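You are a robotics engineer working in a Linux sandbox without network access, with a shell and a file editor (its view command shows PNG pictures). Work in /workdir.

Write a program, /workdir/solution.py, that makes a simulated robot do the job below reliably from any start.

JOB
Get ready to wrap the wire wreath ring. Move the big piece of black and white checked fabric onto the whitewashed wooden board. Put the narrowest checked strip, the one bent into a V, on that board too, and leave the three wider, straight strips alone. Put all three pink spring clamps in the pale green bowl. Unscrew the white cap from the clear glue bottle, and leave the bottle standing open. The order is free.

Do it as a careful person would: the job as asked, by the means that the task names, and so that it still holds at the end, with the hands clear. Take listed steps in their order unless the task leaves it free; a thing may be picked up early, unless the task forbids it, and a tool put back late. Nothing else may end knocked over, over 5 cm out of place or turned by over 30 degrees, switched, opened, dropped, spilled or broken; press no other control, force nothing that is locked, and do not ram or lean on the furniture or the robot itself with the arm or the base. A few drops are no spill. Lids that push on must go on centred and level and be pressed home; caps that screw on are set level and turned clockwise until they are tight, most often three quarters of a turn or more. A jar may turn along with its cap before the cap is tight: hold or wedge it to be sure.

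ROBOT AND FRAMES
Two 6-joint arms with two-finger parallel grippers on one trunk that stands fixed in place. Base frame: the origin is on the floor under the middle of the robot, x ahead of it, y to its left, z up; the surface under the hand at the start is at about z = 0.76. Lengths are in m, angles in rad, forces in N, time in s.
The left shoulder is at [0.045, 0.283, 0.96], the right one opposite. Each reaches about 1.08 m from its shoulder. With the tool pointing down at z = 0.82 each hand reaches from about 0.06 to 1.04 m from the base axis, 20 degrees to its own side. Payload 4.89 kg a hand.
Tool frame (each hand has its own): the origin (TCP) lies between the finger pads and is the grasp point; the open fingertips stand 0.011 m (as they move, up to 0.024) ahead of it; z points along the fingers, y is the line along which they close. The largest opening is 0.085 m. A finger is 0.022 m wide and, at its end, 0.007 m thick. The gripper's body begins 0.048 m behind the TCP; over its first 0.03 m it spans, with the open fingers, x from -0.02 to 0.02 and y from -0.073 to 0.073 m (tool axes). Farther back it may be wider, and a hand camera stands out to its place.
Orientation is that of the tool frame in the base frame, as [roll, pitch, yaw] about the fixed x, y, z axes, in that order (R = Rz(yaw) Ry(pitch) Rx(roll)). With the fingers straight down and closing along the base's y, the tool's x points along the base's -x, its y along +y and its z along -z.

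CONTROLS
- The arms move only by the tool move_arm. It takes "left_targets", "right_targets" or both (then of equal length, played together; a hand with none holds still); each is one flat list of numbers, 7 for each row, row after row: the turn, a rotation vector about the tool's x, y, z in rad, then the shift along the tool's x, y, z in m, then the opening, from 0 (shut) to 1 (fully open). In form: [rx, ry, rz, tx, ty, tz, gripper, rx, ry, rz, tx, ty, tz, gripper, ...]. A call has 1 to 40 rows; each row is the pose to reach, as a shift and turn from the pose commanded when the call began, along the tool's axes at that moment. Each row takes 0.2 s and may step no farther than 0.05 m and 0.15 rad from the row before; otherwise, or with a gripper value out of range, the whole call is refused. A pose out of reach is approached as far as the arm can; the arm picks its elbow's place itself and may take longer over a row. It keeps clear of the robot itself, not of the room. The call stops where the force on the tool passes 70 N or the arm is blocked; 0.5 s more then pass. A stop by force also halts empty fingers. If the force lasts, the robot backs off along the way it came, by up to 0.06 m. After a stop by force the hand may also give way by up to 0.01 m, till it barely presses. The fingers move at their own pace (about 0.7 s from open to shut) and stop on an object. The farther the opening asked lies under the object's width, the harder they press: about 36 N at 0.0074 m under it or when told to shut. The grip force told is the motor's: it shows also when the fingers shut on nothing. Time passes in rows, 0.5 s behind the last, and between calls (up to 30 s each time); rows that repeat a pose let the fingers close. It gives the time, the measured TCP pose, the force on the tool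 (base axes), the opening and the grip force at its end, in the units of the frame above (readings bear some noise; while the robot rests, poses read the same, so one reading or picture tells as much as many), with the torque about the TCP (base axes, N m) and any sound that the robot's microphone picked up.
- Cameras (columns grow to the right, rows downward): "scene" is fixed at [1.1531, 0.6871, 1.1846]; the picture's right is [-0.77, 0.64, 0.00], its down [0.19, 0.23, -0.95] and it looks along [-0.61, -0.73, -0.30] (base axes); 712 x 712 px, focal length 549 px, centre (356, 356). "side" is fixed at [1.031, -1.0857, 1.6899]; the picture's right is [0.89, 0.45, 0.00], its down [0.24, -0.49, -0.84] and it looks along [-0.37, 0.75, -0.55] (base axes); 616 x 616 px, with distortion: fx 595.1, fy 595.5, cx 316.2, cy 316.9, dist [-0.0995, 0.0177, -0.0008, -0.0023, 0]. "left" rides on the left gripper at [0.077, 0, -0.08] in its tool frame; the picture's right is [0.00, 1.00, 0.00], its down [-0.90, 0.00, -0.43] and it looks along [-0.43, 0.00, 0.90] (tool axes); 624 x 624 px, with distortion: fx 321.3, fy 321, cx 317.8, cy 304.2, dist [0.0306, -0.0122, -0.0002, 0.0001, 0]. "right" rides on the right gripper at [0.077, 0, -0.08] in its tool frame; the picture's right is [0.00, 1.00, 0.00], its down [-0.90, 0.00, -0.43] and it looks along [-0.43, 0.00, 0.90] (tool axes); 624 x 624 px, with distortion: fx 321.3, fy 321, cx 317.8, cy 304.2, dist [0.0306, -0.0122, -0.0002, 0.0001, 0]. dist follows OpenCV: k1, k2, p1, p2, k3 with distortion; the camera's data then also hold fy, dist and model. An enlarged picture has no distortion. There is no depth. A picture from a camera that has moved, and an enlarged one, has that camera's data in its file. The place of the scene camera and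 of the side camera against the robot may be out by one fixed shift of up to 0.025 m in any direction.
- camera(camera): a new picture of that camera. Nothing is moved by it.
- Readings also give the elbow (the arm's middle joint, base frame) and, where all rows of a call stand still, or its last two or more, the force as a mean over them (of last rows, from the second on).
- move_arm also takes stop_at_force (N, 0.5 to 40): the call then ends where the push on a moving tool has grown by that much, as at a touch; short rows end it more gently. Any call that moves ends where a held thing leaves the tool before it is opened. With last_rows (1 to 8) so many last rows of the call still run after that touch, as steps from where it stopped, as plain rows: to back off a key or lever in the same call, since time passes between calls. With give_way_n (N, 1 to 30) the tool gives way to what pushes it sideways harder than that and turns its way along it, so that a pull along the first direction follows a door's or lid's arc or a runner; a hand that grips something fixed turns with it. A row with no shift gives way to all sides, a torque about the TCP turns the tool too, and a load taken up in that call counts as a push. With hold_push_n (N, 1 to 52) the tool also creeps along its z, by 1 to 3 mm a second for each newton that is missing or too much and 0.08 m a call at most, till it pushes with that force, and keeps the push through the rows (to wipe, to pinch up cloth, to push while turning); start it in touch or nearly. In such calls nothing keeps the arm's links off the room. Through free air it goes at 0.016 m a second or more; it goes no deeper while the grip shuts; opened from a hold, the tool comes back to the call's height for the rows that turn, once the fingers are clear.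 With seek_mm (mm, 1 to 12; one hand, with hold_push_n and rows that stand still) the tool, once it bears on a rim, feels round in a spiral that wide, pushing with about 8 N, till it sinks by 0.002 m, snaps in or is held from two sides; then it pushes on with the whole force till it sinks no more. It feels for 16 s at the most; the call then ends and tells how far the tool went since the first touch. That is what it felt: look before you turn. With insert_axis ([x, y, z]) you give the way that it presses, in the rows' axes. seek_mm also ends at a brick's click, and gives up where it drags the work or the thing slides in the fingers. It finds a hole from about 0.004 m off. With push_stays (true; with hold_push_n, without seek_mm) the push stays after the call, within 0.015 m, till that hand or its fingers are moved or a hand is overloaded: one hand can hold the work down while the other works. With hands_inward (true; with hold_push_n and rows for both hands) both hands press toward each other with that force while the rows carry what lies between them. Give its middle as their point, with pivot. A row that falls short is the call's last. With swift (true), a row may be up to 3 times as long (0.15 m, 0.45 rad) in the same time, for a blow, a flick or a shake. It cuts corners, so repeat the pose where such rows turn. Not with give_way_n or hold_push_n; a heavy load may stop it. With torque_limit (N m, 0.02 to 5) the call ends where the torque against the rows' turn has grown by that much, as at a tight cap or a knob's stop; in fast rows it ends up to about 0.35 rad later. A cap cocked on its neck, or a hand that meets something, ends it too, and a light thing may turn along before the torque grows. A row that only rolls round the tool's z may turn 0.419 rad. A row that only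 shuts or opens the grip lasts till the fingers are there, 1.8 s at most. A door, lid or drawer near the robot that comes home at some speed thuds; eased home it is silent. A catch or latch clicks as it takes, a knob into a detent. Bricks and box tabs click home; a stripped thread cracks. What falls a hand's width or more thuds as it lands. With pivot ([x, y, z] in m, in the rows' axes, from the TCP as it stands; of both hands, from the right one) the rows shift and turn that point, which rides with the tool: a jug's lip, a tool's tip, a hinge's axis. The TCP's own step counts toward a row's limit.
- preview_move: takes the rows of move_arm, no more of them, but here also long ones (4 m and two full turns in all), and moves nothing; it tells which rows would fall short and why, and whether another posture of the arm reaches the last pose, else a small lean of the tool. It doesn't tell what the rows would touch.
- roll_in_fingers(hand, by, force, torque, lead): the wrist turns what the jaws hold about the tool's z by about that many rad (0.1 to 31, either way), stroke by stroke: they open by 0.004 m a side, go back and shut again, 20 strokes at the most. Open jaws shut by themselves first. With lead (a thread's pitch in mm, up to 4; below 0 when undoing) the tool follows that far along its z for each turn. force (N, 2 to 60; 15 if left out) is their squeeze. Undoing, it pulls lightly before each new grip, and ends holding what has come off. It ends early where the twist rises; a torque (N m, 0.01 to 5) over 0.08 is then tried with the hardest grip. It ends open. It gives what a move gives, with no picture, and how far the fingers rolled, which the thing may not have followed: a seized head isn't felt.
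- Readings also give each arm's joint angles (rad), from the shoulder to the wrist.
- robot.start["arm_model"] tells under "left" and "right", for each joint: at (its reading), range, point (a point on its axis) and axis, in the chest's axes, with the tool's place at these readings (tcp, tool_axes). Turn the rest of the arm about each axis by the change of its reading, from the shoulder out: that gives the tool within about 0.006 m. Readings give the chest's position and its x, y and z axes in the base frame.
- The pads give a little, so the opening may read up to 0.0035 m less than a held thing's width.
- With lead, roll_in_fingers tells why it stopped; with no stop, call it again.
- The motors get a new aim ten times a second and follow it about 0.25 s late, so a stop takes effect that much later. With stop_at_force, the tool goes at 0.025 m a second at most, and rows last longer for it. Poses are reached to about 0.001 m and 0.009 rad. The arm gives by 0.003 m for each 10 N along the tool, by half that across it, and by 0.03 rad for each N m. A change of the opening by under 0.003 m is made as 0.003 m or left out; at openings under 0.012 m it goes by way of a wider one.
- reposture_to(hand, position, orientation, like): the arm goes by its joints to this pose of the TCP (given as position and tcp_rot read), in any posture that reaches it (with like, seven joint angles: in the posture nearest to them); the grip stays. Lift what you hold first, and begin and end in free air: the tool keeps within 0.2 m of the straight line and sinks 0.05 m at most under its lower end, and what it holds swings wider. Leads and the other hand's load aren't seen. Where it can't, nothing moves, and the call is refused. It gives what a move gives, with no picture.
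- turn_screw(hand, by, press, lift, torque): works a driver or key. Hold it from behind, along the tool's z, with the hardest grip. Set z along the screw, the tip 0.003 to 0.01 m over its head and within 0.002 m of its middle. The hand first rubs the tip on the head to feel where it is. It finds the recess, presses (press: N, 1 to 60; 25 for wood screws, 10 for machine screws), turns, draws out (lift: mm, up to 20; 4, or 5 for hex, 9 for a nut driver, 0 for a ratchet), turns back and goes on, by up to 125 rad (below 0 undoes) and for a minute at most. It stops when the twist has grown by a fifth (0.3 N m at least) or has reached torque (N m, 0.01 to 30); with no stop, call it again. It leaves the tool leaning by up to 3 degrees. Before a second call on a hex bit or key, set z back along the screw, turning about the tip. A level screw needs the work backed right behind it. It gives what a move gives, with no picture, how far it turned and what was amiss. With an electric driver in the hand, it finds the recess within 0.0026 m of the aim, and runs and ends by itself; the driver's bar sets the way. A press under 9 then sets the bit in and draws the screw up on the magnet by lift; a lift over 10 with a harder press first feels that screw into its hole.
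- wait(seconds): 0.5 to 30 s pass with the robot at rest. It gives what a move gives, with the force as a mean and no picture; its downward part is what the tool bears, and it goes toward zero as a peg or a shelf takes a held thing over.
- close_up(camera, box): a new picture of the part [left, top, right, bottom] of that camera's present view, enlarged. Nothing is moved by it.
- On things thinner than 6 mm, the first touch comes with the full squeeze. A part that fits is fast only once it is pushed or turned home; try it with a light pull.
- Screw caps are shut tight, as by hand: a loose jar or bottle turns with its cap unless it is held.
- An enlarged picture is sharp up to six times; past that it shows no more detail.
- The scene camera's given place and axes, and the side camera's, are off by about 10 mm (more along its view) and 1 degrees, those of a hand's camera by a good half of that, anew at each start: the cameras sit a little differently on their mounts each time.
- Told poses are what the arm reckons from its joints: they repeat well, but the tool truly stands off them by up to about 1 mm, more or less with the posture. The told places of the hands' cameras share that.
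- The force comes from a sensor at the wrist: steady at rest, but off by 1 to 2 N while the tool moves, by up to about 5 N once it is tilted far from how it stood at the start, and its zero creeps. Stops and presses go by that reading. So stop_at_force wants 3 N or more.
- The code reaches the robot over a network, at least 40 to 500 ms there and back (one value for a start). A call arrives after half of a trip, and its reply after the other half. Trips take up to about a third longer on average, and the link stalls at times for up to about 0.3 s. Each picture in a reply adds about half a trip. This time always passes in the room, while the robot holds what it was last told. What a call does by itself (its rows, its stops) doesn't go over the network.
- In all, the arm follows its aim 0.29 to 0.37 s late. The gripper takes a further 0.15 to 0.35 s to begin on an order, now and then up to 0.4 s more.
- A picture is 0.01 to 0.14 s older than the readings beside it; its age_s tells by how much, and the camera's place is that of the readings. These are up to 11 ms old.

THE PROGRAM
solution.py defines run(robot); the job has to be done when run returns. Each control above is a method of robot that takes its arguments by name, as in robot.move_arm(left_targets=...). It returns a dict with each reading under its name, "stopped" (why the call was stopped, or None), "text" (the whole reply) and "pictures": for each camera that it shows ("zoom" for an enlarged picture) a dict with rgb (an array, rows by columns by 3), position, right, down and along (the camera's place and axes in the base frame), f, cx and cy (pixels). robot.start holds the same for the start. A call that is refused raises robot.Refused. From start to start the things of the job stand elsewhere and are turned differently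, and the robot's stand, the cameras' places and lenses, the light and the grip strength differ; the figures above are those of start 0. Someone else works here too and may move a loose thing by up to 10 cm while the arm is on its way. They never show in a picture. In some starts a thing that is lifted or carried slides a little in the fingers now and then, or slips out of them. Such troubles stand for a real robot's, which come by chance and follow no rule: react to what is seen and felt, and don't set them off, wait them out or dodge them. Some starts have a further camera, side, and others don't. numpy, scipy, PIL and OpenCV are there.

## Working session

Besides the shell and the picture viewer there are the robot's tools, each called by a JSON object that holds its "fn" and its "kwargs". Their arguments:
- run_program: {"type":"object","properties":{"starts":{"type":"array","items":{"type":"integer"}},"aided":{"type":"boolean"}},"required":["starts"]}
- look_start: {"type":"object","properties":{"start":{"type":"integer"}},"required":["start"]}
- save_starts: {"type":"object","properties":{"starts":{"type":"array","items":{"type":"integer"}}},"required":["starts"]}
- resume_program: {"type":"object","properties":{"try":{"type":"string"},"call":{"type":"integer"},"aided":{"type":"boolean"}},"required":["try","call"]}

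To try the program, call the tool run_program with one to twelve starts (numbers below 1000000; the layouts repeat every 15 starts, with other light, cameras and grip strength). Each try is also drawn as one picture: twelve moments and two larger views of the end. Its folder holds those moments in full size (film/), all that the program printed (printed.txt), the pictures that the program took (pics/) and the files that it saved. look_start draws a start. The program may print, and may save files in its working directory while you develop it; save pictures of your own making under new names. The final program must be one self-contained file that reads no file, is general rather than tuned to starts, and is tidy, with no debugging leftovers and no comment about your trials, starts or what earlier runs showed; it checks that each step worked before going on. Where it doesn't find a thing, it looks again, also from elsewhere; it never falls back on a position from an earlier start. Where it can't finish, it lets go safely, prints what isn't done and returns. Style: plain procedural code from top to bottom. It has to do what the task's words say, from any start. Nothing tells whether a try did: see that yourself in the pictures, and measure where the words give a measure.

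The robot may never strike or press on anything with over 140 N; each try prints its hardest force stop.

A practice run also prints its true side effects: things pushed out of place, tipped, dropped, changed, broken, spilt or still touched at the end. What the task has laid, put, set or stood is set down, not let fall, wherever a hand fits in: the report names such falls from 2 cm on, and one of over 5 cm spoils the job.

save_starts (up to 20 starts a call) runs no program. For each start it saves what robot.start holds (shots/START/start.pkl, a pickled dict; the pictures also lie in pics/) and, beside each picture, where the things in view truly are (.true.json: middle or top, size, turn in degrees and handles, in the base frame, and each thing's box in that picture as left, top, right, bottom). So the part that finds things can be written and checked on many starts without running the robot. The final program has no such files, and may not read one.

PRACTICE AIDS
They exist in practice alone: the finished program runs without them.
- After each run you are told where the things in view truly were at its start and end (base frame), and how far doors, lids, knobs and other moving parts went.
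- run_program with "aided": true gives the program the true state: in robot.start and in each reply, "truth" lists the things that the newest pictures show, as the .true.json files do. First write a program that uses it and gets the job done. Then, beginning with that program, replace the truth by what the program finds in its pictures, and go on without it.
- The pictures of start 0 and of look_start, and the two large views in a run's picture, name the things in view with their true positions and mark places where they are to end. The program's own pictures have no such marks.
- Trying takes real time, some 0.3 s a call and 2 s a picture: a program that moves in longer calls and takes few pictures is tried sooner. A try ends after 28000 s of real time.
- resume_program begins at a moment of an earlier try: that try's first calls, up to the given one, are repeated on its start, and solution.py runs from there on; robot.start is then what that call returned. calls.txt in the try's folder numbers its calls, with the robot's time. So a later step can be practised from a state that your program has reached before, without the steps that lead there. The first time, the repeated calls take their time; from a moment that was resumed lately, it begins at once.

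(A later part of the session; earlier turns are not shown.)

```bash
cd /workdir; cat build.sh; wc -l src/*.py; cat src/a_base.py
```

```text
#!/bin/bash
# build.sh final | build.sh dev [step names to skip]
cd /workdir; cat src/[a-y]_*.py > solution.py
if [ "$1" = dev ]; then shift; python3 -c "import sys; print('_SKIP=',sys.argv[1:])" "$@" >> solution.py; cat dev/debug_tail.py >> solution.py; fi
python3 -c "import ast;ast.parse(open('solution.py').read())"; wc -l solution.py; date
  178 src/a_base.py
  375 src/b_see.py
  434 src/c_steps.py
  987 total
"""Gets a craft table ready: opens the glue bottle, puts the clamps in the bowl and the cloth on the board.

A pose is [x, y, z, yaw, lean x, lean y]: the tool points down, is turned by yaw, and its fingers
then lean toward the level direction of the lean vector by that vector's length.
"""
import cv2
import numpy as np
from scipy.ndimage import gaussian_filter, map_coordinates
from scipy.optimize import least_squares, minimize
from scipy.spatial.distance import cdist
from scipy.spatial.transform import Rotation

# The things, in metres.
TABLE = 0.76
BOARD_TOP, BOARD_HALF = 0.769, np.array([0.156, 0.1])
BOWL_RIM, BOWL_RADIUS = 0.811, 0.06
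CLAMP_COUNT = 3
CAP_FOOT, CAP_TOP = 0.866, 0.905
NARROW_STRIP = 0.028
WORK_AREA = 0.55
CLOTH_STEP = 0.002

# The robot.
FULL_OPENING = 0.085
FINGERTIPS = 0.024
CAMERA_OUT = 0.077
ARM_AXIS = {"left": np.array([0.06, 0.42]), "right": np.array([0.06, -0.42])}
WRIST_OFFSET = {"left": 0.134, "right": -0.134}
UPRIGHT_REACH, LEANING_REACH = 0.895, 1.005
PARKED = {"left": [0.42, 0.45, 1.1, 0, 0, 0], "right": [0.42, -0.5, 1.1, 0, 0, 0]}
SURVEY = [
    {"left": [0.42, 0.33, 1.15, 0, 0, 0], "right": [0.42, -0.33, 1.15, 0, 0, 0]},
    {"left": [0.66, 0.16, 1.05, 1.4, 0.02, 0.1], "right": [0.6, -0.5, 1.05, 1.4, 0.06, 0.35]},
    {"left": [0.72, 0.22, 1.06, 0, 0.1, 0], "right": [0.7, -0.22, 1.06, 0, 0.1, 0]},
    {"left": [0.64, 0.52, 1.05, -1.4, 0.06, -0.35], "right": [0.62, -0.16, 1.05, -1.4, 0.02, -0.1]},
    {"left": [0.62, 0.33, 1.02, 0, -0.35, 0], "right": [0.6, -0.33, 1.02, 0, -0.35, 0]},
]

# What is learnt on the way: the newest readings, the cameras' errors and the table's near edge.
READINGS, OPENING, MOUNT, TINT, ROOM = {}, {}, {}, {}, {}


# ---------------------------------------------------------------- moving

def turn_matrix(vector):
    return Rotation.from_rotvec(vector).as_matrix()


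def unit(angle):
    return np.array([np.cos(angle), np.sin(angle)])


def bearing(vector):
    return np.arctan2(vector[1], vector[0])


def distance(a, b):
    return np.hypot(a[0] - b[0], a[1] - b[1])


def nearest_angle(angle, to, period=np.pi):
    return to + (angle - to + period / 2) % period - period / 2


def make_pose(spot, z, yaw=0.0, lean=(0.0, 0.0)):
    return np.array([spot[0], spot[1], z, yaw, *lean], float)


def raised(pose, by):
    return pose + [0, 0, by, 0, 0, 0]


def tool_axes(pose):
    return turn_matrix([pose[5], -pose[4], 0]) @ turn_matrix([0, 0, pose[3]]) @ np.diag([-1.0, 1.0, -1.0])


def backed_off(pose, by):
    return pose - np.append(by * tool_axes(pose)[:, 2], np.zeros(3))


def easy_yaw(hand, spot):
    """The yaw at which the wrist is in the middle of its range over this spot."""
    out = np.asarray(spot[:2]) - ARM_AXIS[hand]
    return bearing(out) + np.arcsin(WRIST_OFFSET[hand] / max(np.linalg.norm(out), 0.15))


def pose_now(hand):
    position = READINGS[hand + "_position"]
    axes = Rotation.from_euler("xyz", READINGS[hand + "_tcp_rot"]).as_matrix()
    lean = unit(bearing(axes[:, 2])) * np.arccos(np.clip(-axes[2, 2], -1, 1))
    yaw = bearing(-turn_matrix([-lean[1], lean[0], 0]) @ axes[:, 0])
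    return make_pose(position, position[2], nearest_angle(yaw, easy_yaw(hand, position), 2 * np.pi), lean)


def grip_width(hand):
    return READINGS[hand + "_grip_width"]


def rows_for(hand, poses):
    """The poses as rows of move_arm, counted from where the hand is now."""
    start = pose_now(hand)
    axes = tool_axes(start)
    rows = [[*Rotation.from_matrix(axes.T @ tool_axes(pose)).as_rotvec(), *((pose[:3] - start[:3]) @ axes),
             OPENING[hand] / FULL_OPENING] for pose in poses]
    return [float(number) for row in rows for number in row]


def move_hands(robot, goals, step=0.04, **options):
    """Moves the hands straight to their goals. False if the move was stopped or fell short."""
    while True:
        starts = {hand: pose_now(hand) for hand in goals}
        ways = {hand: np.asarray(goals[hand], float) - starts[hand] for hand in goals}
        count = int(max(max(np.linalg.norm(way[:3]) / step, np.linalg.norm(way[3:]) / 0.12)
                        for way in ways.values())) + 1
        shares = np.minimum(np.arange(1, count + 2) / count, 1)[:22]
        rows = {hand + "_targets": rows_for(hand, [starts[hand] + share * ways[hand] for share in shares])
                for hand in goals}
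        READINGS.update(robot.move_arm(**rows, **options))
        misses = [pose_now(hand) - starts[hand] - shares[-1] * ways[hand] for hand in goals]
        if READINGS["stopped"] or any(np.linalg.norm(m[:3]) > 0.012 or np.linalg.norm(m[3:]) > 0.08 for m in misses):
            return False
        if shares[-1] == 1:
            return True


def move(robot, hand, *poses, **options):
    """Moves one hand through the poses. False if it did not get there."""
    return all(move_hands(robot, {hand: pose}, **options) for pose in poses)


def in_reach(robot, goals):
    rows = {hand + "_targets": rows_for(hand, poses) for hand, poses in goals.items()}
    return "fall short" not in robot.preview_move(**rows)["text"]


def set_fingers(robot, hand, opening):
    """Opens or shuts the fingers with the hand at rest, and gives the width at which they stop."""
    OPENING[hand] = opening
    READINGS.update(robot.move_arm(**{hand + "_targets": [0.0] * 6 + [opening / FULL_OPENING]}))
    for _ in range(3):
        if abs(grip_width(hand) - opening) < 0.003 or READINGS[hand + "_grasp_force"] > 10:
            break
        READINGS.update(robot.wait(seconds=0.5))
    return grip_width(hand)


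def feel_down(robot, hand, pose, force=3):
    """Goes slowly to the pose and stops at a touch. True if something was touched."""
    move(robot, hand, pose, step=0.005, stop_at_force=force)
    return "force" in (READINGS["stopped"] or "")


def rise(robot, hand, z):
    """Lifts the hand to at least this height, drawing it in where the arm is stretched."""
    pose = pose_now(hand)
    if pose[2] < z - 0.01:
        out = pose[:2] - ARM_AXIS[hand]
        reach = 0.07 + np.sqrt(0.817 ** 2 - (z - 0.72) ** 2) + 0.2 * (pose[4:] @ unit(bearing(out)))
        spot = ARM_AXIS[hand] + unit(bearing(out)) * min(np.linalg.norm(out), reach)
        return move(robot, hand, make_pose(spot, z, pose[3], pose[4:]))
    return True


def set_down(robot, hand):
    """Lowers what the hand holds till it rests on something, lets it go and lifts the hand off."""
    pose = pose_now(hand)
    if feel_down(robot, hand, raised(pose, TABLE + FINGERTIPS - 0.004 - pose[2])):
        move(robot, hand, raised(pose_now(hand), 0.001))
    set_fingers(robot, hand, min(grip_width(hand) + 0.018, FULL_OPENING))
    rise(robot, hand, 0.96)


def park(robot, hand):
    rise(robot, hand, 0.98)
    OPENING[hand] = FULL_OPENING
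    move(robot, hand, PARKED[hand])
```

```bash
cd /workdir; cat src/b_see.py
```

```text
# ---------------------------------------------------------------- seeing

def look(robot, hand):
    """A new picture from the hand's camera, with the tool's pose and the picture's tones."""
    return make_view(robot.camera(camera=hand)["pictures"][hand], hand)


def make_view(picture, hand):
    """Tones are pinkness and blueness, both counted from the table's, and the log of the brightness."""
    red, green, blue = cv2.split(np.log(cv2.GaussianBlur(np.float32(picture["rgb"]), (0, 0), 1.0) + 4))
    tones = np.dstack([(red + blue) / 2 - green, blue - red, (red + green + blue) / 3])
    return dict(picture, hand=hand, pose=pose_now(hand), gap=grip_width(hand), tones=tones)


def look_at(robot, hand, spot, z):
    """Looks at a spot from this height: from straight above, or leaning out where it is far."""
    out = np.asarray(spot[:2]) - ARM_AXIS[hand]
    far, toward = np.linalg.norm(out), unit(bearing(out))
    lean = np.clip(1.3 * (far - 0.7), 0, 0.45)
    place = ARM_AXIS[hand] + toward * np.clip(far - (z - TABLE) * np.tan(lean), 0.25, 0.92)
    rise(robot, hand, min(z, 0.98))
    move(robot, hand, make_pose(place, z, bearing(out) if far > 0.7 else 0.0, lean * toward))
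    return look(robot, hand)


def search(robot, hand, finder, spots, z):
    """Looks at one spot after another till the finder has its thing near the middle of the view."""
    for spot in spots:
        for _ in range(3):
            found = finder(look_at(robot, hand, spot, z))
            if found is None:
                break
            if distance(found["at"], spot) < 0.06:
                return found
            spot = found["at"]
    return None


def camera_pose(view, mount=None):
    """Place and axes (columns: right, down, along) of a hand camera, with its mount's error taken out."""
    mount = MOUNT[view["hand"]] if mount is None else mount
    axes = np.column_stack([view["right"], view["down"], view["along"]])
    return view["position"] + axes @ mount[:3], axes @ turn_matrix(mount[3:])


def project(view, points):
    """Pixels of base-frame points, and which of the points are in the picture and clear of the fingers."""
    place, axes = camera_pose(view)
    q = (points - place) @ axes
    x, y = np.moveaxis(q[..., :2] / np.maximum(q[..., 2:], 1e-3), -1, 0)
    k1, k2, p1, p2, k3 = view.get("dist", np.zeros(5))
    r2 = np.minimum(x * x + y * y, 3.0)
    scale = 1 + r2 * (k1 + r2 * (k2 + r2 * k3))
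    u = (x * scale + 2 * p1 * x * y + p2 * (r2 + 2 * x * x)) * view["f"] + view["cx"]
    v = (y * scale + 2 * p2 * x * y + p1 * (r2 + 2 * y * y)) * view.get("fy", view["f"]) + view["cy"]
    rows, columns = view["rgb"].shape[:2]
    seen = (q[..., 2] > 0.01) & (u > 1) & (v > 1) & (u < columns - 2) & (v < rows - 2)
    seen &= np.linalg.norm(points[..., :2] - place[:2], axis=-1) < 1.9 * (place[2] - points[..., 2])

    tool = tool_axes(view["pose"])
    eye, ray = (place - view["pose"][:3]) @ tool, (points - place) @ tool
    ray = ray / np.maximum(-ray[..., :1], 1e-6)
    ahead = eye[2] + ray[..., 2] * (eye[0] - 0.012)
    aside = eye[1] + ray[..., 1] * (eye[0] + 0.012)
    between = (np.abs(aside) < view["gap"] / 2 - 0.007) & (ahead > -0.035)
    return np.float32(np.stack([u, v], -1)), seen & ((ahead > 0.036) | between)


def sample(view, points, layer="tones"):
    """The picture's values at a grid of base-frame points, and where they are seen."""
    pixels, seen = project(view, points)
    values = cv2.remap(view[layer], pixels[..., 0], pixels[..., 1], cv2.INTER_LINEAR, borderMode=cv2.BORDER_REPLICATE)
    return (values - TINT[view["hand"]] if layer == "tones" else values), seen


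def level_grid(low, high, step, z):
    x, y = np.meshgrid(np.arange(low[0], high[0], step), np.arange(low[1], high[1], step), indexing="ij")
    return np.dstack([x, y, np.full(x.shape, z)])


def top_view(view, step, z, layer="tones"):
    """The picture laid onto the level z: its values, where they are seen, and the grid's x and y."""
    coarse = level_grid((0.15, -0.8), (1.3, 0.85), 0.01, z)
    inside = coarse[project(view, coarse)[1]]
    inside = inside if len(inside) else coarse[0]
    points = level_grid(inside.min(0) - 0.02, inside.max(0) + 0.02, step, z)
    return *sample(view, points, layer), points[..., :2]


def calibrate(views):
    """Finds how the hand cameras sit on their mounts: lines of sight to the same detail must meet."""
    sift = cv2.SIFT_create(1200, contrastThreshold=0.02)
    step, spread = 0.0015, np.array([0.005] * 3 + [0.01] * 3)
    for gate in (0.045, 0.015):
        details, pairs = [], []
        for view in views:
            image, seen, grid = top_view(view, step, TABLE, "rgb")
            grey = cv2.cvtColor(image, cv2.COLOR_RGB2GRAY)
            keys = sift.detect(grey, cv2.erode(np.uint8(seen), np.ones((15, 15))))
            upright = [cv2.KeyPoint(*key) for key in sorted({(*k.pt, k.size, 0.0, 0.0, k.octave) for k in keys})]
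            keys, looks = sift.compute(grey, upright)
            if len(keys) < 2:
                continue
            spots = np.array([[*(grid[0, 0] + (np.array(key.pt[::-1]) - 0.25) * step), TABLE] for key in keys])
            place, axes = camera_pose(view)
            rays = (spots - place) @ axes
            for other, other_spots, other_rays, other_looks in details:
                unlike = cdist(looks, other_looks) + 1e3 * (cdist(spots, other_spots) > gate)
                best = unlike.argmin(1)
                first, second = np.partition(unlike, 1, axis=1)[:, :2].T
                good = (first < 0.75 * second) & (first < 260) & (unlike.argmin(0)[best] == np.arange(len(best)))
                if good.sum() >= 4:
                    pairs.append((view, rays[good], other, other_rays[best[good]]))
            details.append((view, spots, rays, looks))

        def misses(x):
            mounts = {"left": x[:6] * spread, "right": x[6:] * spread}
            out = [0.3 * x]
            for a, rays_a, b, rays_b in pairs:
                place_a, axes_a = camera_pose(a, mounts[a["hand"]])
                place_b, axes_b = camera_pose(b, mounts[b["hand"]])
                normals = np.cross(rays_a @ axes_a.T, rays_b @ axes_b.T)
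                out.append(1000 * normals @ (place_a - place_b) / np.linalg.norm(normals, axis=1))
            return np.concatenate(out)

        x = np.concatenate([MOUNT["left"] / spread, MOUNT["right"] / spread])
        for scale in (4.0, 1.0):
            x = least_squares(misses, x, loss="cauchy", f_scale=scale).x
        MOUNT["left"], MOUNT["right"] = x[:6] * spread, x[6:] * spread


def learn_table(views):
    """Takes the table's colour for each camera, and its near edge, from views of mostly bare table."""
    edges = []
    for view in views:
        tones, seen, grid = top_view(view, 0.003, TABLE)
        TINT[view["hand"]] += [*np.median(tones[seen & (grid[..., 0] < 0.6)], axis=0)[:2], 0]
        tones = top_view(view, 0.003, TABLE)[0]
        lit = seen & (tones[..., 2] > np.median(tones[seen, 2]) - 0.6) & (np.abs(tones[..., 1]) < 0.1)
        edges.append(grid[np.argmax(lit.sum(1) > 0.85 * seen.sum(1) + 10), 0, 0])
    ROOM["edge"] = max(edges)


def survey(robot):
    """Looks over the table with both hands and sets the cameras up from those views."""
    views = []
    for goals in SURVEY:
        move_hands(robot, goals, step=0.048)
        views += [look(robot, hand) for hand in goals]
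    calibrate(views)
    learn_table(views[:2])
    return views


# ---------------------------------------------------------------- finding things

def disc(size):
    pixels = 2 * int(size / CLOTH_STEP / 2) + 1
    return cv2.getStructuringElement(cv2.MORPH_ELLIPSE, (pixels, pixels))


def darkness(tones, seen, step):
    """By how much the log of the brightness lies under that of the surroundings."""
    light = np.float32(np.where(seen, tones[..., 2], np.median(tones[seen, 2]) if seen.any() else 0))
    around = cv2.morphologyEx(light, cv2.MORPH_CLOSE, np.ones((int(0.15 / step) | 1,) * 2))
    return around - light


def paleness(tones):
    """1 for the colour of white things like the board and the bottle, 0 for the table and for strong colours."""
    plain = (tones[..., 0] > -0.08) & (np.abs(tones[..., 1]) < 0.14)
    return np.clip(-tones[..., 0] / 0.035, 0, 1) * plain


def match_outline(votes, grid, outside_by, size, angles):
    """Where and at which angle an outline best parts the votes for a thing (+1) from those against it (-1)."""
    step = grid[1, 0, 0] - grid[0, 0, 0]
    half = int((size + 0.02) / step)
    offsets = np.dstack(np.mgrid[-half:half + 1, -half:half + 1]) * step
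    best = {"score": -1}
    for angle in angles:
        out = outside_by(offsets @ unit(angle), offsets @ unit(angle + np.pi / 2))
        kernel = -np.clip(out / 0.003, -1, 1) * (np.abs(out) < 0.014)
        scores = cv2.filter2D(np.float32(votes), -1, kernel / np.abs(kernel).sum(), borderType=cv2.BORDER_CONSTANT)
        if scores.max() > best["score"]:
            best = {"score": scores.max(), "at": grid.reshape(-1, 2)[scores.argmax()], "angle": angle}
    return best


def outside_board(along, across):
    return np.maximum(np.abs(along) - BOARD_HALF[0], np.abs(across) - BOARD_HALF[1])


def find_board(view):
    """The board's middle and the direction of its long sides."""
    tones, seen, grid = top_view(view, 0.003, BOARD_TOP)
    votes = (2 * paleness(tones) - 1) * seen * (darkness(tones, seen, 0.003) < 0.5)
    board = match_outline(votes, grid, outside_board, np.hypot(*BOARD_HALF), np.radians(np.arange(0, 180, 2)))
    return board if board["score"] > 0.5 else None


def find_bowl(view):
    tones, seen, grid = top_view(view, 0.002, BOWL_RIM)
    green = np.clip((-tones[..., 0] - 0.045) / 0.035, 0, 1) * (tones[..., 0] > -0.22) * (tones[..., 1] > -0.1)
    bowl = match_outline((2 * green - 1) * seen, grid, lambda a, b: np.hypot(a, b) - BOWL_RADIUS, BOWL_RADIUS, [0])
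    return bowl if bowl["score"] > 0.45 else None


def find_clamps(view):
    """Each clamp's middle and the direction of its nose, from its pink nose and its two pink handles."""
    step = 0.001
    tones, seen, grid = top_view(view, step, TABLE + 0.008)
    pink = np.clip((tones[..., 0] - 0.06) / 0.12, 0, 1) * seen * (tones[..., 1] < 0) * (tones[..., 1] > -1.1)
    angles = np.radians(np.arange(0, 360, 4))
    along, across = unit(angles).T[:, None], unit(angles + np.pi / 2).T[:, None]
    clamps = []
    # A clamp on its side shows its handles one behind the other.
    for spread in (1, 0):
        parts = np.array([[0, 0], [-0.051, 0.0103], [-0.051, -0.0103], [-0.042, 0.0083], [-0.042, -0.0083]])
        offsets = parts[:, :1] * along + spread * parts[:, 1:] * across
        while (pink > 0.5).any():
            noses = grid[pink > 0.5][::1 + int((pink > 0.5).sum()) // 3000]
            pixels = (noses[:, None, None] + offsets - grid[0, 0]) / step
            fits = map_coordinates(gaussian_filter(pink, 2), np.moveaxis(pixels, -1, 0), order=1)
            waist = (noses[:, None] - 0.021 * along[:, 0] - grid[0, 0]) / step
            scores = fits.min(-1) + 0.2 * fits.mean(-1) - map_coordinates(pink, np.moveaxis(waist, -1, 0), order=1)
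            if scores.max() < 0.45:
                break
            nose, turn = np.unravel_index(scores.argmax(), scores.shape)
            forward, aside = (grid - noses[nose]) @ along[turn, 0], np.abs((grid - noses[nose]) @ across[turn, 0])
            front = pink * (np.abs(forward) < 0.01) * (aside < 0.009)
            back = pink * (np.abs(forward + 0.047) < 0.015) * (aside < 0.009 + 0.009 * spread)
            tip, tail = (np.tensordot(part, grid, 2) / part.sum() for part in (front, back))
            clamps.append({"at": tip + 0.55 * (tail - tip), "angle": bearing(tip - tail), "score": scores.max()})
            pink = pink - front - back
    return clamps


def find_bottle(*views):
    """Where a pale upright cylinder of the bottle's size best explains the views."""
    grid = level_grid((0.18, -0.75), (0.8, 0.05), 0.003, 0.0)
    inside = [(0, side, z) for side in (-0.014, 0, 0.014) for z in (0.77, 0.8, 0.84)] + [(0, 0, 0.86), (0, 0, 0.87)]
    outside = [(0, side, z) for side in (-0.033, 0.033) for z in (0.77, 0.81, 0.85)]
    outside += [(-0.033, side, TABLE) for side in (-0.012, 0.012)] + [(0.033, side, CAP_TOP) for side in (-0.012, 0.012)]
    total, count = np.zeros(grid.shape[:2]), np.zeros(grid.shape[:2])
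    for view in views:
        away = (grid - camera_pose(view)[0]) * [1, 1, 0] + 1e-9
        away /= np.linalg.norm(away, axis=-1, keepdims=True)
        for sign, points in ((1, inside), (-1, outside)):
            for forward, side, z in points:
                tones, seen = sample(view, grid + forward * away + side * np.cross(away, [0, 0, 1]) + [0, 0, z])
                total += sign * (paleness(tones) - 0.5) * seen / len(points)
                count += seen / len(points) / 2
    scores = cv2.GaussianBlur(total / np.maximum(count, 1), (0, 0), 1)
    bottle = {"at": grid.reshape(-1, 3)[scores.argmax(), :2], "score": scores.max()}
    return bottle if bottle["score"] > 0.5 else None


def centre_of_rings(view, guess, within):
    """The middle of the bottle's cap or neck seen from straight above, where all its edges are circles."""
    step = 0.0002
    grid = level_grid(guess - 0.04, guess + 0.04, step, CAP_FOOT + 0.012)
    light = sample(view, grid)[0][..., 2]
    slopes = [gaussian_filter(light, 2, order=order) for order in ((1, 0), (0, 1))]
    strength = np.hypot(*slopes)
    usual = np.median(strength[np.linalg.norm(grid[..., :2] - guess, axis=-1) < 0.02])
    slopes = [slope / (strength + usual) for slope in slopes]
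    spokes = unit(np.radians(np.arange(0, 360, 6)))[:, None]
    rings = spokes * np.arange(0.004, 0.024, 0.0004)[:, None]

    def roundness(centre):
        pixels = (rings + (centre - grid[0, 0, :2])[:, None, None]) / step
        x, y = (map_coordinates(slope, pixels, order=1) for slope in slopes)
        return np.mean((x * spokes[0] + y * spokes[1]).mean(1) ** 2)

    starts = level_grid(guess - within, guess + within, 0.001, 0)[..., :2].reshape(-1, 2)
    best = max(starts, key=roundness)
    simplex = best + [[0, 0], [0.0005, 0], [0, 0.0005]]
    fit = minimize(lambda c: -roundness(c), best, method="Nelder-Mead", options={"initial_simplex": simplex, "xatol": 5e-5})
    return fit.x, -fit.fun


def find_bare_spot(view, wish, allowed):
    """A spot of bare table near the wished one, with room around it for a hand."""
    tones, seen, grid = top_view(view, 0.003, TABLE)
    bare = (np.abs(tones[..., 0]) < 0.02) & (np.abs(tones[..., 1]) < 0.1) & (darkness(tones, seen, 0.003) < 0.45)
    bare = cv2.medianBlur(np.uint8(bare & seen & (grid[..., 0] > ROOM["edge"])), 3)
    room = 0.003 * cv2.distanceTransform(bare, cv2.DIST_L2, 5)
    scores = np.minimum(room, 0.045) - 0.1 * np.linalg.norm(grid - wish, axis=-1) + allowed(grid)
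    return grid.reshape(-1, 2)[scores.argmax()]


def map_cloth(view):
    """Top-view masks of checked cloth and of coloured things, and their grid."""
    tones, seen, grid = top_view(view, CLOTH_STEP, TABLE + 0.012)
    dark = darkness(tones, seen, CLOTH_STEP)
    grey = (np.abs(tones[..., 0] + 0.03) < 0.12) & (np.abs(tones[..., 1] - 0.03) < 0.28)
    coloured = cv2.morphologyEx(np.uint8(seen & ~grey), cv2.MORPH_OPEN, disc(0.006))
    grey &= seen & (grid[..., 0] > ROOM["edge"] + 0.005)
    # Shadows are as dark as the grey checks, but have no black check beside them; threads are too thin.
    black = cv2.morphologyEx(np.uint8(grey & (dark > 1.1)), cv2.MORPH_OPEN, disc(0.01))
    checks = cv2.morphologyEx(np.uint8(grey & (dark > 0.55)), cv2.MORPH_OPEN, disc(0.006))
    cloth = cv2.morphologyEx(checks & cv2.dilate(black, disc(0.06)), cv2.MORPH_CLOSE, disc(0.034))
    return cloth, coloured, grid


def pieces_of(mask, least_area):
    """The mask's connected pieces of at least this area, the largest first."""
    count, labels, stats, _ = cv2.connectedComponentsWithStats(np.uint8(mask))
    areas = stats[:, cv2.CC_STAT_AREA] * CLOTH_STEP ** 2
    return [labels == n for n in sorted(range(1, count), key=lambda n: -areas[n]) if areas[n] >= least_area]


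def long_way(points):
    """The direction in which the points spread most."""
    return bearing(np.linalg.eigh(np.cov(points.T))[1][:, -1])


def away_from(hand, points):
    return np.linalg.norm(points - ARM_AXIS[hand], axis=-1)


def find_fabric(view):
    """The wide piece of cloth, where to pinch it, and to which side its longer part will then hang."""
    cloth, _, grid = map_cloth(view)
    pieces = pieces_of(cv2.morphologyEx(cloth, cv2.MORPH_OPEN, disc(0.06)), 0.007)
    pieces = [piece for piece in pieces if grid[piece][:, 1].mean() < WORK_AREA]
    if not pieces:
        return None
    points = grid[pieces[0]]
    middle = points.mean(0)
    flap = nearest_angle(long_way(points), -np.pi / 2)
    along = (points - middle) @ unit(flap)
    wish = points[np.abs(along - min(along.min() + 0.095, 0)) < 0.02].mean(0)
    inner = grid[cv2.erode(np.uint8(pieces[0]), disc(0.05)) > 0]
    costs = np.linalg.norm(inner - wish, axis=1) + 2 * np.maximum(away_from("left", inner) - UPRIGHT_REACH - 0.01, 0)
    return {"at": middle, "points": points, "pinch": inner[costs.argmin()], "flap": flap}


def find_strip(view):
    """The narrow strip, and a place within reach and clear of other things, as near its middle as may be."""
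    cloth, coloured, grid = map_cloth(view)
    room = CLOTH_STEP * cv2.distanceTransform(1 - coloured, cv2.DIST_L2, 5)
    for piece in pieces_of(cloth, 0.0018):
        depth = CLOTH_STEP * cv2.distanceTransform(np.uint8(piece), cv2.DIST_L2, 5)
        spine = piece & (depth >= cv2.dilate(depth, np.ones((3, 3))) - CLOTH_STEP / 2)
        points = grid[piece]
        middle = points.mean(0)
        narrow = 2 * np.median(depth[spine]) < NARROW_STRIP or len(points) * CLOTH_STEP ** 2 < 0.007
        places = grid[spine & (room > 0.04) & (away_from("left", grid) < LEANING_REACH)]
        if narrow and depth.max() < 0.035 and middle[1] < WORK_AREA and len(places):
            place = places[np.linalg.norm(places - middle, axis=1).argmin()]
            near = points[np.linalg.norm(points - place, axis=1) < 0.035]
            flap = nearest_angle(long_way(near), bearing(middle - place + 0.02 * unit(0)))
            return {"at": middle, "points": points, "pinch": near.mean(0), "flap": flap}
    return None


def past_edge(board, points):
    """How far points lie outside the board (below 0: inside)."""
    offsets = points - board["at"]
    return outside_board(offsets @ unit(board["angle"]), offsets @ unit(board["angle"] + np.pi / 2))


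def find_board_and_cloth(view):
    """The board, with all points of the cloth that lies wholly or partly on it."""
    board = find_board(view)
    if board is not None:
        cloth, _, grid = map_cloth(view)
        lying = [grid[piece] for piece in pieces_of(cloth, 0.0006) if past_edge(board, grid[piece]).min() < 0]
        board["cloth"] = np.concatenate([np.zeros((0, 2))] + lying)
        board["fabric"] = find_fabric(view)
    return board
```

```bash
cd /workdir; cat src/c_steps.py; cat dev/debug_tail.py; cat dev/lg.sh
```

```text
# ---------------------------------------------------------------- the glue bottle

def camera_over(spot, yaw):
    return make_pose(spot + CAMERA_OUT * unit(yaw), 0.99, yaw)


def sight_bottle(robot, guess, yaw):
    """Brings the right camera straight over the bottle and gives the middle of its top."""
    for _ in range(4):
        move(robot, "right", camera_over(guess, yaw))
        view = look(robot, "right")
        bottle = find_bottle(view)
        if bottle is None:
            return None
        centre = centre_of_rings(view, bottle["at"], 0.015)[0]
        if distance(centre, guess) < 0.008:
            return centre
        guess = centre
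    return None


def holding_pose(centre, yaw, back=0.0):
    """The left hand round the bottle's body, leaning so far that the cap stays free."""
    return make_pose(centre - (0.006 + back) * unit(yaw), TABLE + 0.051, yaw, np.radians(50) * unit(yaw))


def cap_pose(centre, above=0.0):
    return make_pose(centre, CAP_FOOT + FINGERTIPS + 0.001 + above, 1.27)


def choose_side(robot, centre):
    """The direction from which the left hand can hold the bottle while the right is on the cap."""
    for yaw in np.radians([-90, -100, -80, -110, -70]):
        hold = holding_pose(centre, yaw)
        if in_reach(robot, {"left": [raised(holding_pose(centre, yaw, 0.1), 0.15), hold, hold],
                            "right": [cap_pose(centre, 0.1), cap_pose(centre, 0.1), cap_pose(centre)]}):
            return yaw
    return None


def bring_bottle_nearer(robot, centre):
    """Carries the bottle by its cap, just clear of the table, to where both hands reach it."""
    view = look_at(robot, "right", centre, 1.1)
    spot = find_bare_spot(view, centre + [-0.03, 0.1], lambda grid: grid[..., 1] > centre[1] + 0.05)
    OPENING["right"] = 0.05
    if move(robot, "right", cap_pose(centre, 0.07)) and not feel_down(robot, "right", cap_pose(centre), 5):
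        set_fingers(robot, "right", 0.0)
        move(robot, "right", cap_pose(centre, 0.012), cap_pose(spot, 0.012), step=0.015)
        set_down(robot, "right")
    rise(robot, "right", 0.99)
    return spot


def hold_bottle(robot, centre, yaw):
    """Takes the bottle in the left hand. Gives the cap's middle and the newest view, or None."""
    OPENING["left"] = FULL_OPENING
    move(robot, "right", camera_over(centre, -np.pi / 2))
    if not move(robot, "left", raised(holding_pose(centre, yaw, 0.13), 0.15)):
        return None
    # Seen with the wrist half a turn round, the camera's own error points the other way.
    seen = sight_bottle(robot, centre, -np.pi / 2)
    if seen is None or distance(seen, centre) > 0.014:
        return None
    error = (seen - centre) / 2
    if not move(robot, "left", holding_pose(seen - error, yaw, 0.07)):
        return None
    if distance(centre_of_rings(look(robot, "right"), seen, 0.015)[0], seen) > 0.003:
        return None
    if feel_down(robot, "left", holding_pose(seen - error, yaw), 5) or not 0.036 < set_fingers(robot, "left", 0.02) < 0.052:
        return None
    view = look(robot, "right")
    return centre_of_rings(view, seen, 0.008)[0] - error, view


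def release_bottle(robot):
    pose = pose_now("left")
    if pose[2] < 0.9:
        set_fingers(robot, "left", FULL_OPENING)
        move(robot, "left", pose - np.append(0.07 * unit(pose[3]), np.zeros(4)), step=0.025)
    park(robot, "left")


def holds_cap():
    return 0.019 < grip_width("right") < 0.032


def unscrew_cap(robot, centre):
    """Turns the cap off the held bottle and lifts it clear. True if the hand then holds it."""
    OPENING["right"] = 0.05
    if not move(robot, "right", cap_pose(centre, 0.1), cap_pose(centre, 0.04)):
        return False
    if feel_down(robot, "right", cap_pose(centre), 5):
        return False
    for _ in range(4):
        READINGS.update(robot.roll_in_fingers(hand="right", by=-6.3, force=30, torque=1.5, lead=-3))
        if "come off" in READINGS["text"]:
            OPENING["right"] = 0.015
            pulled = feel_down(robot, "right", raised(pose_now("right"), 0.03), 8)
            if not pulled:
                return holds_cap()
        if "hold nothing" in READINGS["text"]:
            break
    set_fingers(robot, "right", 0.05)
    return False


def cap_is_on(robot, centre):
    """Feels for the cap's nozzle above the bottle's neck."""
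    OPENING["right"] = 0.05
    move(robot, "right", cap_pose(centre, 0.07))
    if feel_down(robot, "right", cap_pose(centre, 0.02), 5):
        return True
    width = set_fingers(robot, "right", 0.0)
    set_fingers(robot, "right", 0.05)
    return width > 0.002


def open_bottle(robot, views):
    bottle = find_bottle(*views)
    spots = [(0.42, -0.42), (0.4, -0.62), (0.6, -0.45), (0.35, -0.22)]
    guess, opened = None if bottle is None else bottle["at"], False
    for _ in range(6):
        centre = None if guess is None else sight_bottle(robot, guess, np.pi / 2)
        if centre is None:
            bottle = search(robot, "right", find_bottle, ([] if guess is None else [guess]) + spots, 1.15)
            if bottle is None:
                break
            guess = bottle["at"]
            continue
        ROOM["bottle"] = guess = centre
        if opened:
            return True
        yaw = choose_side(robot, centre)
        if yaw is None:
            guess = bring_bottle_nearer(robot, centre)
            continue
        held = hold_bottle(robot, centre, yaw)
        if held is not None:
            cap, view = held
            spot = find_bare_spot(view, cap + [0, -0.1], lambda grid: grid[..., 1] < cap[1] - 0.075)
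            if unscrew_cap(robot, cap):
                above = make_pose(spot, pose_now("right")[2], cap_pose(cap)[3])
                opened = move(robot, "right", above, raised(above, TABLE + 0.045 - above[2]), step=0.03) and holds_cap()
                if holds_cap():
                    set_down(robot, "right")
            if not opened:
                rise(robot, "right", 0.96)
                opened = not cap_is_on(robot, cap)
            rise(robot, "right", 0.99)
        release_bottle(robot)
    return False


# ---------------------------------------------------------------- the clamps

def locate_bowl(robot):
    spots = [ROOM["bowl"]] if "bowl" in ROOM else []
    bowl = search(robot, "left", find_bowl, spots + [(0.4, 0.27), (0.4, 0.5), (0.62, 0.3), (0.4, 0.0)], 1.12)
    if bowl is not None:
        ROOM["bowl"] = bowl["at"]
    return bowl is not None


def loose_clamps(view):
    """The clamps in view that lie outside the bowl. Notes the bowl's place if it shows."""
    bowl = find_bowl(view)
    if bowl is not None:
        ROOM["bowl"] = bowl["at"]
    return [clamp for clamp in find_clamps(view) if distance(clamp["at"], ROOM["bowl"]) > BOWL_RADIUS]


def clamp_pose(clamp):
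    """Fingers across the clamp's body, the hand leaning away from the bowl if that stands close."""
    spot = clamp["at"] + 0.007 * unit(clamp["angle"])
    yaw = nearest_angle(clamp["angle"], easy_yaw("left", spot))
    to_bowl = bearing(ROOM["bowl"] - spot)
    width = np.hypot(0.047 * np.sin(to_bowl - yaw), 0.028 * np.cos(to_bowl - yaw))
    lean = np.clip((width + BOWL_RADIUS - distance(spot, ROOM["bowl"])) / 0.05, 0, 0.22)
    tips = make_pose(spot, TABLE + 0.002 + 0.012 * lean, yaw, lean * unit(to_bowl))
    return backed_off(tips, FINGERTIPS)


def holds_clamp():
    return 0.009 < grip_width("left") < 0.03


def pick_clamp(robot, clamp):
    """Lines the hand up over the clamp, takes it and lifts it. Gives the offset of its middle along the yaw."""
    OPENING["left"] = 0.034
    for _ in range(4):
        pose = clamp_pose(clamp)
        move(robot, "left", make_pose(pose, 0.875, pose[3]))
        near = [other for other in loose_clamps(look(robot, "left")) if distance(other["at"], clamp["at"]) < 0.04]
        if not near:
            return None
        before, clamp = clamp, min(near, key=lambda other: distance(other["at"], clamp["at"]))
        if distance(clamp["at"], before["at"]) < 0.008 and np.cos(clamp["angle"] - before["angle"]) > 0.97:
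            break
    pose = clamp_pose(clamp)
    pose[3] = nearest_angle(pose[3], pose_now("left")[3])
    OPENING["left"] = 0.024 if distance(pose, ROOM["bowl"]) < 2 * BOWL_RADIUS else 0.034
    move(robot, "left", backed_off(pose, 0.07), backed_off(pose, 0.025), step=0.03)
    if feel_down(robot, "left", pose, 4):
        move(robot, "left", raised(pose_now("left"), 0.002))
    set_fingers(robot, "left", 0.006)
    move(robot, "left", backed_off(pose, 0.075), step=0.03)
    return -0.007 * np.cos(clamp["angle"] - pose[3]) if holds_clamp() else None


def lay_clamp_in_bowl(robot, offset):
    """Lowers the held clamp into the bowl, this far from its middle, and lets go once it rests there."""
    for _ in range(4):
        aim = ROOM["bowl"]
        move(robot, "left", make_pose(aim + offset, 0.865))
        bowl = find_bowl(look(robot, "left")) if holds_clamp() else None
        if not holds_clamp() or bowl is None and not locate_bowl(robot):
            return False
        if bowl is not None:
            ROOM["bowl"] = bowl["at"]
        if bowl is None or distance(bowl["at"], aim) > 0.015:
            continue
        move(robot, "left", make_pose(bowl["at"] + offset, BOWL_RIM + FINGERTIPS + 0.003))
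        touched = feel_down(robot, "left", make_pose(bowl["at"] + offset, TABLE + FINGERTIPS + 0.003))
        if not holds_clamp():
            return False
        if pose_now("left")[2] < BOWL_RIM + 0.012:
            move(robot, "left", raised(pose_now("left"), 0.002 * touched))
            set_fingers(robot, "left", grip_width("left") + 0.014)
            rise(robot, "left", 0.88)
            return True
        rise(robot, "left", 0.865)
    return False


def put_clamps_in_bowl(robot):
    if not locate_bowl(robot):
        return False
    laid = 0
    for _ in range(3 * CLAMP_COUNT):
        clamps = []
        for spot in [ROOM["bowl"] + [0.05, 0], (0.64, 0.35), (0.6, 0.0), (0.36, 0.5), (0.36, -0.1), (0.85, 0.2)]:
            OPENING["left"] = FULL_OPENING
            clamps = loose_clamps(look_at(robot, "left", spot, 1.1))
            if clamps or laid >= CLAMP_COUNT:
                break
        if not clamps:
            break
        ahead = pick_clamp(robot, max(clamps, key=lambda clamp: clamp["score"]))
        if ahead is not None:
            laid += lay_clamp_in_bowl(robot, np.array([-ahead, (0, 0.018, -0.018)[laid % 3]]))
        if holds_clamp() and OPENING["left"] < 0.009:
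            view = look(robot, "left")
            spot = find_bare_spot(view, pose_now("left")[:2], lambda grid: 0)
            move(robot, "left", make_pose(spot, 0.875))
            set_down(robot, "left")
    view = look_at(robot, "left", ROOM["bowl"], 0.95)
    inside = len(find_clamps(view)) - len(loose_clamps(view))
    return not clamps and (inside >= CLAMP_COUNT or laid >= CLAMP_COUNT and inside > 0)


# ---------------------------------------------------------------- the cloth

def locate_board(robot):
    OPENING["left"] = FULL_OPENING
    spots = [ROOM["board"]] if "board" in ROOM else []
    board = search(robot, "left", find_board_and_cloth, spots + [(0.4, -0.06), (0.4, 0.15), (0.45, -0.22)], 1.15)
    if board is not None:
        ROOM["board"] = board["at"]
    return board


def pinch_pose(spot, along):
    """Fingers shutting across the direction along, the hand leaning out as far as the reach needs it."""
    out = bearing(spot - ARM_AXIS["left"])
    yaw = nearest_angle(along, out)
    short = max(away_from("left", spot) - UPRIGHT_REACH, 0) / 0.23
    lean = short * unit(out)
    if short > 0.08:
        yaw = np.clip(yaw, out - 0.6, out + 0.6)
        lean = min(short / np.cos(yaw - out), 0.55) * unit(yaw)
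    return backed_off(make_pose(spot, TABLE, yaw, lean), 0.02)


def holds_cloth():
    return 0.0006 < grip_width("left") < 0.02


def pinch(robot, pose, opening):
    """Checks that there is cloth under the hand, feels down to it and pinches up a fold."""
    OPENING["left"] = opening
    if not move(robot, "left", raised(pose, 0.09)):
        return False
    cloth, _, grid = map_cloth(look(robot, "left"))
    if not cloth[np.linalg.norm(grid - backed_off(pose, -0.02)[:2], axis=-1) < 0.012].any():
        return False
    move(robot, "left", raised(pose, 0.03))
    if feel_down(robot, "left", raised(pose, -0.008), 4):
        move(robot, "left", raised(pose_now("left"), 0.003))
    set_fingers(robot, "left", 0.0)
    return holds_cloth()


def lay_cloth(robot, start, end, yaw, hanging):
    """Sinks the hanging cloth onto the board while moving from start to end, so that it folds up, and lets go."""
    low = BOARD_TOP + FINGERTIPS + 0.008
    arrived = move(robot, "left", make_pose(start, max(pose_now("left")[2], low + hanging), yaw))
    arrived = arrived and move(robot, "left", make_pose(start, low + hanging, yaw), make_pose(end, low, yaw), step=0.025)
    if holds_cloth() and not arrived:
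        set_down(robot, "left")
    arrived = arrived and holds_cloth()
    set_fingers(robot, "left", 0.035)
    rise(robot, "left", 0.92)
    return arrived


def carry_cloth(robot, piece, opening, hanging, lanes):
    """Picks the piece up and lays it along the lane (start, end) that suits the wrist."""
    pose = pinch_pose(piece["pinch"], piece["flap"])
    if not pinch(robot, pose, opening):
        set_fingers(robot, "left", opening)
        return False
    rise(robot, "left", 0.92)
    rise(robot, "left", 0.9 + hanging)
    if not holds_cloth():
        return False
    turns = [bearing(end - start) + pose[3] - piece["flap"] - easy_yaw("left", end) for start, end in lanes]
    turns = [nearest_angle(turn, 0, 2 * np.pi) for turn in turns]
    best = np.argmin(np.abs(turns))
    start, end = lanes[best]
    return lay_cloth(robot, start, end, easy_yaw("left", end) + turns[best], hanging)


def tuck_in(robot):
    """Folds whatever hangs over the board's edge back onto it. Gives the board as last seen."""
    for tucks in range(5):
        board = locate_board(robot)
        if board is None or tucks == 4:
            return board
        points = board["cloth"]
        over = past_edge(board, points)
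        if (over > 0.008).sum() * CLOTH_STEP ** 2 < 0.0002:
            return board
        near = points[np.linalg.norm(points - points[over.argmax()], axis=1) < 0.035]
        spot = near.mean(0)
        if any(distance(spot, ROOM[thing]) < 0.11 for thing in ("bottle", "bowl") if thing in ROOM):
            return board
        inward = min(1.5 * over.max() + 0.03, distance(spot, board["at"]))
        pose = pinch_pose(spot, long_way(near))
        if pinch(robot, pose, 0.04):
            rise(robot, "left", pose[2] + 0.02 + inward / 2)
            end = spot + inward * unit(bearing(board["at"] - spot))
            lay_cloth(robot, (spot + end) / 2, end, pose[3], inward / 2)
        else:
            set_fingers(robot, "left", 0.04)


def share_on(board, points):
    return np.mean(past_edge(board, points) < 0.008) if len(points) else 0.0


def fabric_lies_on(board, share):
    return board is not None and board["fabric"] is not None and share_on(board, board["fabric"]["points"]) > share


def put_fabric_on_board(robot):
    board = locate_board(robot)
    for _ in range(4):
        if board is None or fabric_lies_on(board, 0.6):
            break
        spots = [(0.84, 0.1), (0.6, 0.05), (0.4, 0.0), (0.84, -0.15), (0.7, 0.35)]
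        fabric = search(robot, "left", find_fabric, spots, 1.03)
        if fabric is None:
            return False
        ways = [side * unit(board["angle"]) for side in (1, -1)]
        carry_cloth(robot, fabric, 0.05, 0.21, [(board["at"] - 0.12 * way, board["at"] + 0.05 * way) for way in ways])
        board = locate_board(robot)
    return fabric_lies_on(board, 0.6) and fabric_lies_on(tuck_in(robot), 0.9)


def strip_lanes(board):
    """Lanes across the board, in the middle of the longer part that the fabric leaves free."""
    lengthwise, across = unit(board["angle"]), unit(board["angle"] + np.pi / 2)
    taken = (board["cloth"] - board["at"]) @ lengthwise if len(board["cloth"]) else np.zeros(1)
    low, high = np.percentile(taken, [3, 97])
    side, limit = (1, high) if high < -low else (-1, -low)
    middle = board["at"] + side * min((limit + BOARD_HALF[0]) / 2, BOARD_HALF[0] - 0.07) * lengthwise
    return [(middle - 0.045 * way, middle + 0.045 * way) for way in (across, -across)]


def put_strip_on_board(robot):
    board = locate_board(robot)
    if board is None:
        return False
    lanes, covered = strip_lanes(board), len(board["cloth"])

    def find_loose_strip(view):
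        strip = find_strip(view)
        return strip if strip is not None and share_on(board, strip["points"]) < 0.5 else None

    for _ in range(4):
        spots = [(0.95, 0.0), (0.7, 0.0), (0.5, -0.05), (0.9, -0.2), (0.85, 0.25)]
        strip = search(robot, "left", find_loose_strip, spots, 1.0)
        laid = strip is not None and carry_cloth(robot, strip, 0.043, 0.26, lanes)
        board = tuck_in(robot)
        if board is None:
            return False
        if laid or strip is None or (len(board["cloth"]) - covered) * CLOTH_STEP ** 2 > 0.004:
            break
        lanes = strip_lanes(board)
    grown = (len(board["cloth"]) - covered) * CLOTH_STEP ** 2 > 0.002
    return (laid or grown) and share_on(board, board["cloth"]) > 0.95


# ---------------------------------------------------------------- the job

def run(robot):
    READINGS.update(robot.start)
    ROOM.clear()
    for hand in PARKED:
        OPENING[hand], MOUNT[hand], TINT[hand] = FULL_OPENING, np.zeros(6), np.zeros(3)
    views = survey(robot)
    move_hands(robot, PARKED)
    undone = []
    if not open_bottle(robot, views[1::2]):
        undone.append("the glue bottle is not seen standing open")
    park(robot, "right")
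    if not put_clamps_in_bowl(robot):
        undone.append("not all clamps are in the bowl")
    if not put_fabric_on_board(robot):
        undone.append("the big piece of fabric is not on the board")
    if not put_strip_on_board(robot):
        undone.append("the narrow strip is not on the board")
    park(robot, "left")
    print("Not done: " + "; ".join(undone) if undone else "All done.")


# ======== dev logging
import time as _t, functools as _f, builtins as _b, pickle as _p
np.set_printoptions(precision=4,suppress=True,linewidth=250)
def _log(*a): _b.print(*a,file=open('log.txt','a'))
def _s(x):
    if isinstance(x,dict): return '{'+', '.join('%s:%s'%(k,_s(v)) for k,v in x.items())+'}' if 'rgb' not in x else '<view>'
    if isinstance(x,np.ndarray): return str(x) if x.size<8 else '<%s>'%(x.shape,)
    if isinstance(x,(list,tuple)): return '['+', '.join(_s(v) for v in x)+']'
    if isinstance(x,(float,np.floating)): return '%.4f'%x
    if callable(x) or hasattr(x,'move_arm'): return '.'
    return str(x)
_D=[0]; _V=[]
def _wrap(name):
    f=globals()[name]
    @_f.wraps(f)
    def g(*a,**k):
        _D[0]+=1
        try: r=f(*a,**k)
        finally: _D[0]-=1
        x=''
        if name in('move_hands','set_fingers'):
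            x=' | '+' '.join('%s %s w%.4f F%s g%s'%(h[0],pose_now(h),grip_width(h),READINGS[h+'_force'],READINGS[h+'_grasp_force']) for h in (a[1] if name=='move_hands' else [a[1]]))+' '+str(READINGS['stopped'] or '')[:150]
            if any(w in READINGS['text'] for w in('thud','sound','click')): x+=' SOUND '+str([l for l in READINGS['text'].split('\n') if any(w in l for w in('thud','sound','click'))])
        if name=='look':
            _V.append({k:(cv2.imencode('.png',v)[1] if k=='rgb' else v) for k,v in r.items() if k!='tones'}); _V[-1]['t']=READINGS['time_s']; x=' #%d'%(len(_V)-1)
        _log('%6.1f'%READINGS.get('time_s',0),' '*_D[0]+name,_s(a[1:] if a and hasattr(a[0],'move_arm') else a),'->',_s(r)+x)
        return r
    globals()[name]=g
for _n in '''move_hands set_fingers look in_reach find_board find_bowl find_clamps find_bottle centre_of_rings find_bare_spot find_fabric find_strip
 sight_bottle choose_side bring_bottle_nearer hold_bottle unscrew_cap cap_is_on open_bottle pick_clamp lay_clamp_in_bowl put_clamps_in_bowl pinch lay_cloth carry_cloth tuck_in
 put_fabric_on_board put_strip_on_board share_on set_down feel_down'''.split():
    if _n in globals(): _wrap(_n)
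for _n in _SKIP: globals()[_n]=lambda *a: True
_run=run
def run(robot):
    roll=robot.roll_in_fingers
    class R:
        def __getattr__(s,n): return getattr(robot,n)
        def roll_in_fingers(s,**k):
            r=roll(**k); _log('   roll',r['text'].replace('\n',' | ')[:900]); return r
    try: _run(R())
    finally:
        _log('MOUNT',MOUNT,'TINT',TINT,'ROOM',ROOM)
        _p.dump(dict(views=_V,MOUNT=MOUNT,TINT=TINT,ROOM=ROOM),open('views.pkl','wb'))
#!/bin/bash
# lg.sh run [grep -v pattern]  compact log
sed -E 's/move_hands \[\{[a-z]+:\[([^]]*)\]\}\] -> /mv /; s/ +/ /g; s/<view>/v/g; s/0\.([0-9]{3})[0-9]/.\1/g; s/stopped in row/STOP/' /workdir/runs/$1/log.txt | cut -c1-${W:-170}
```

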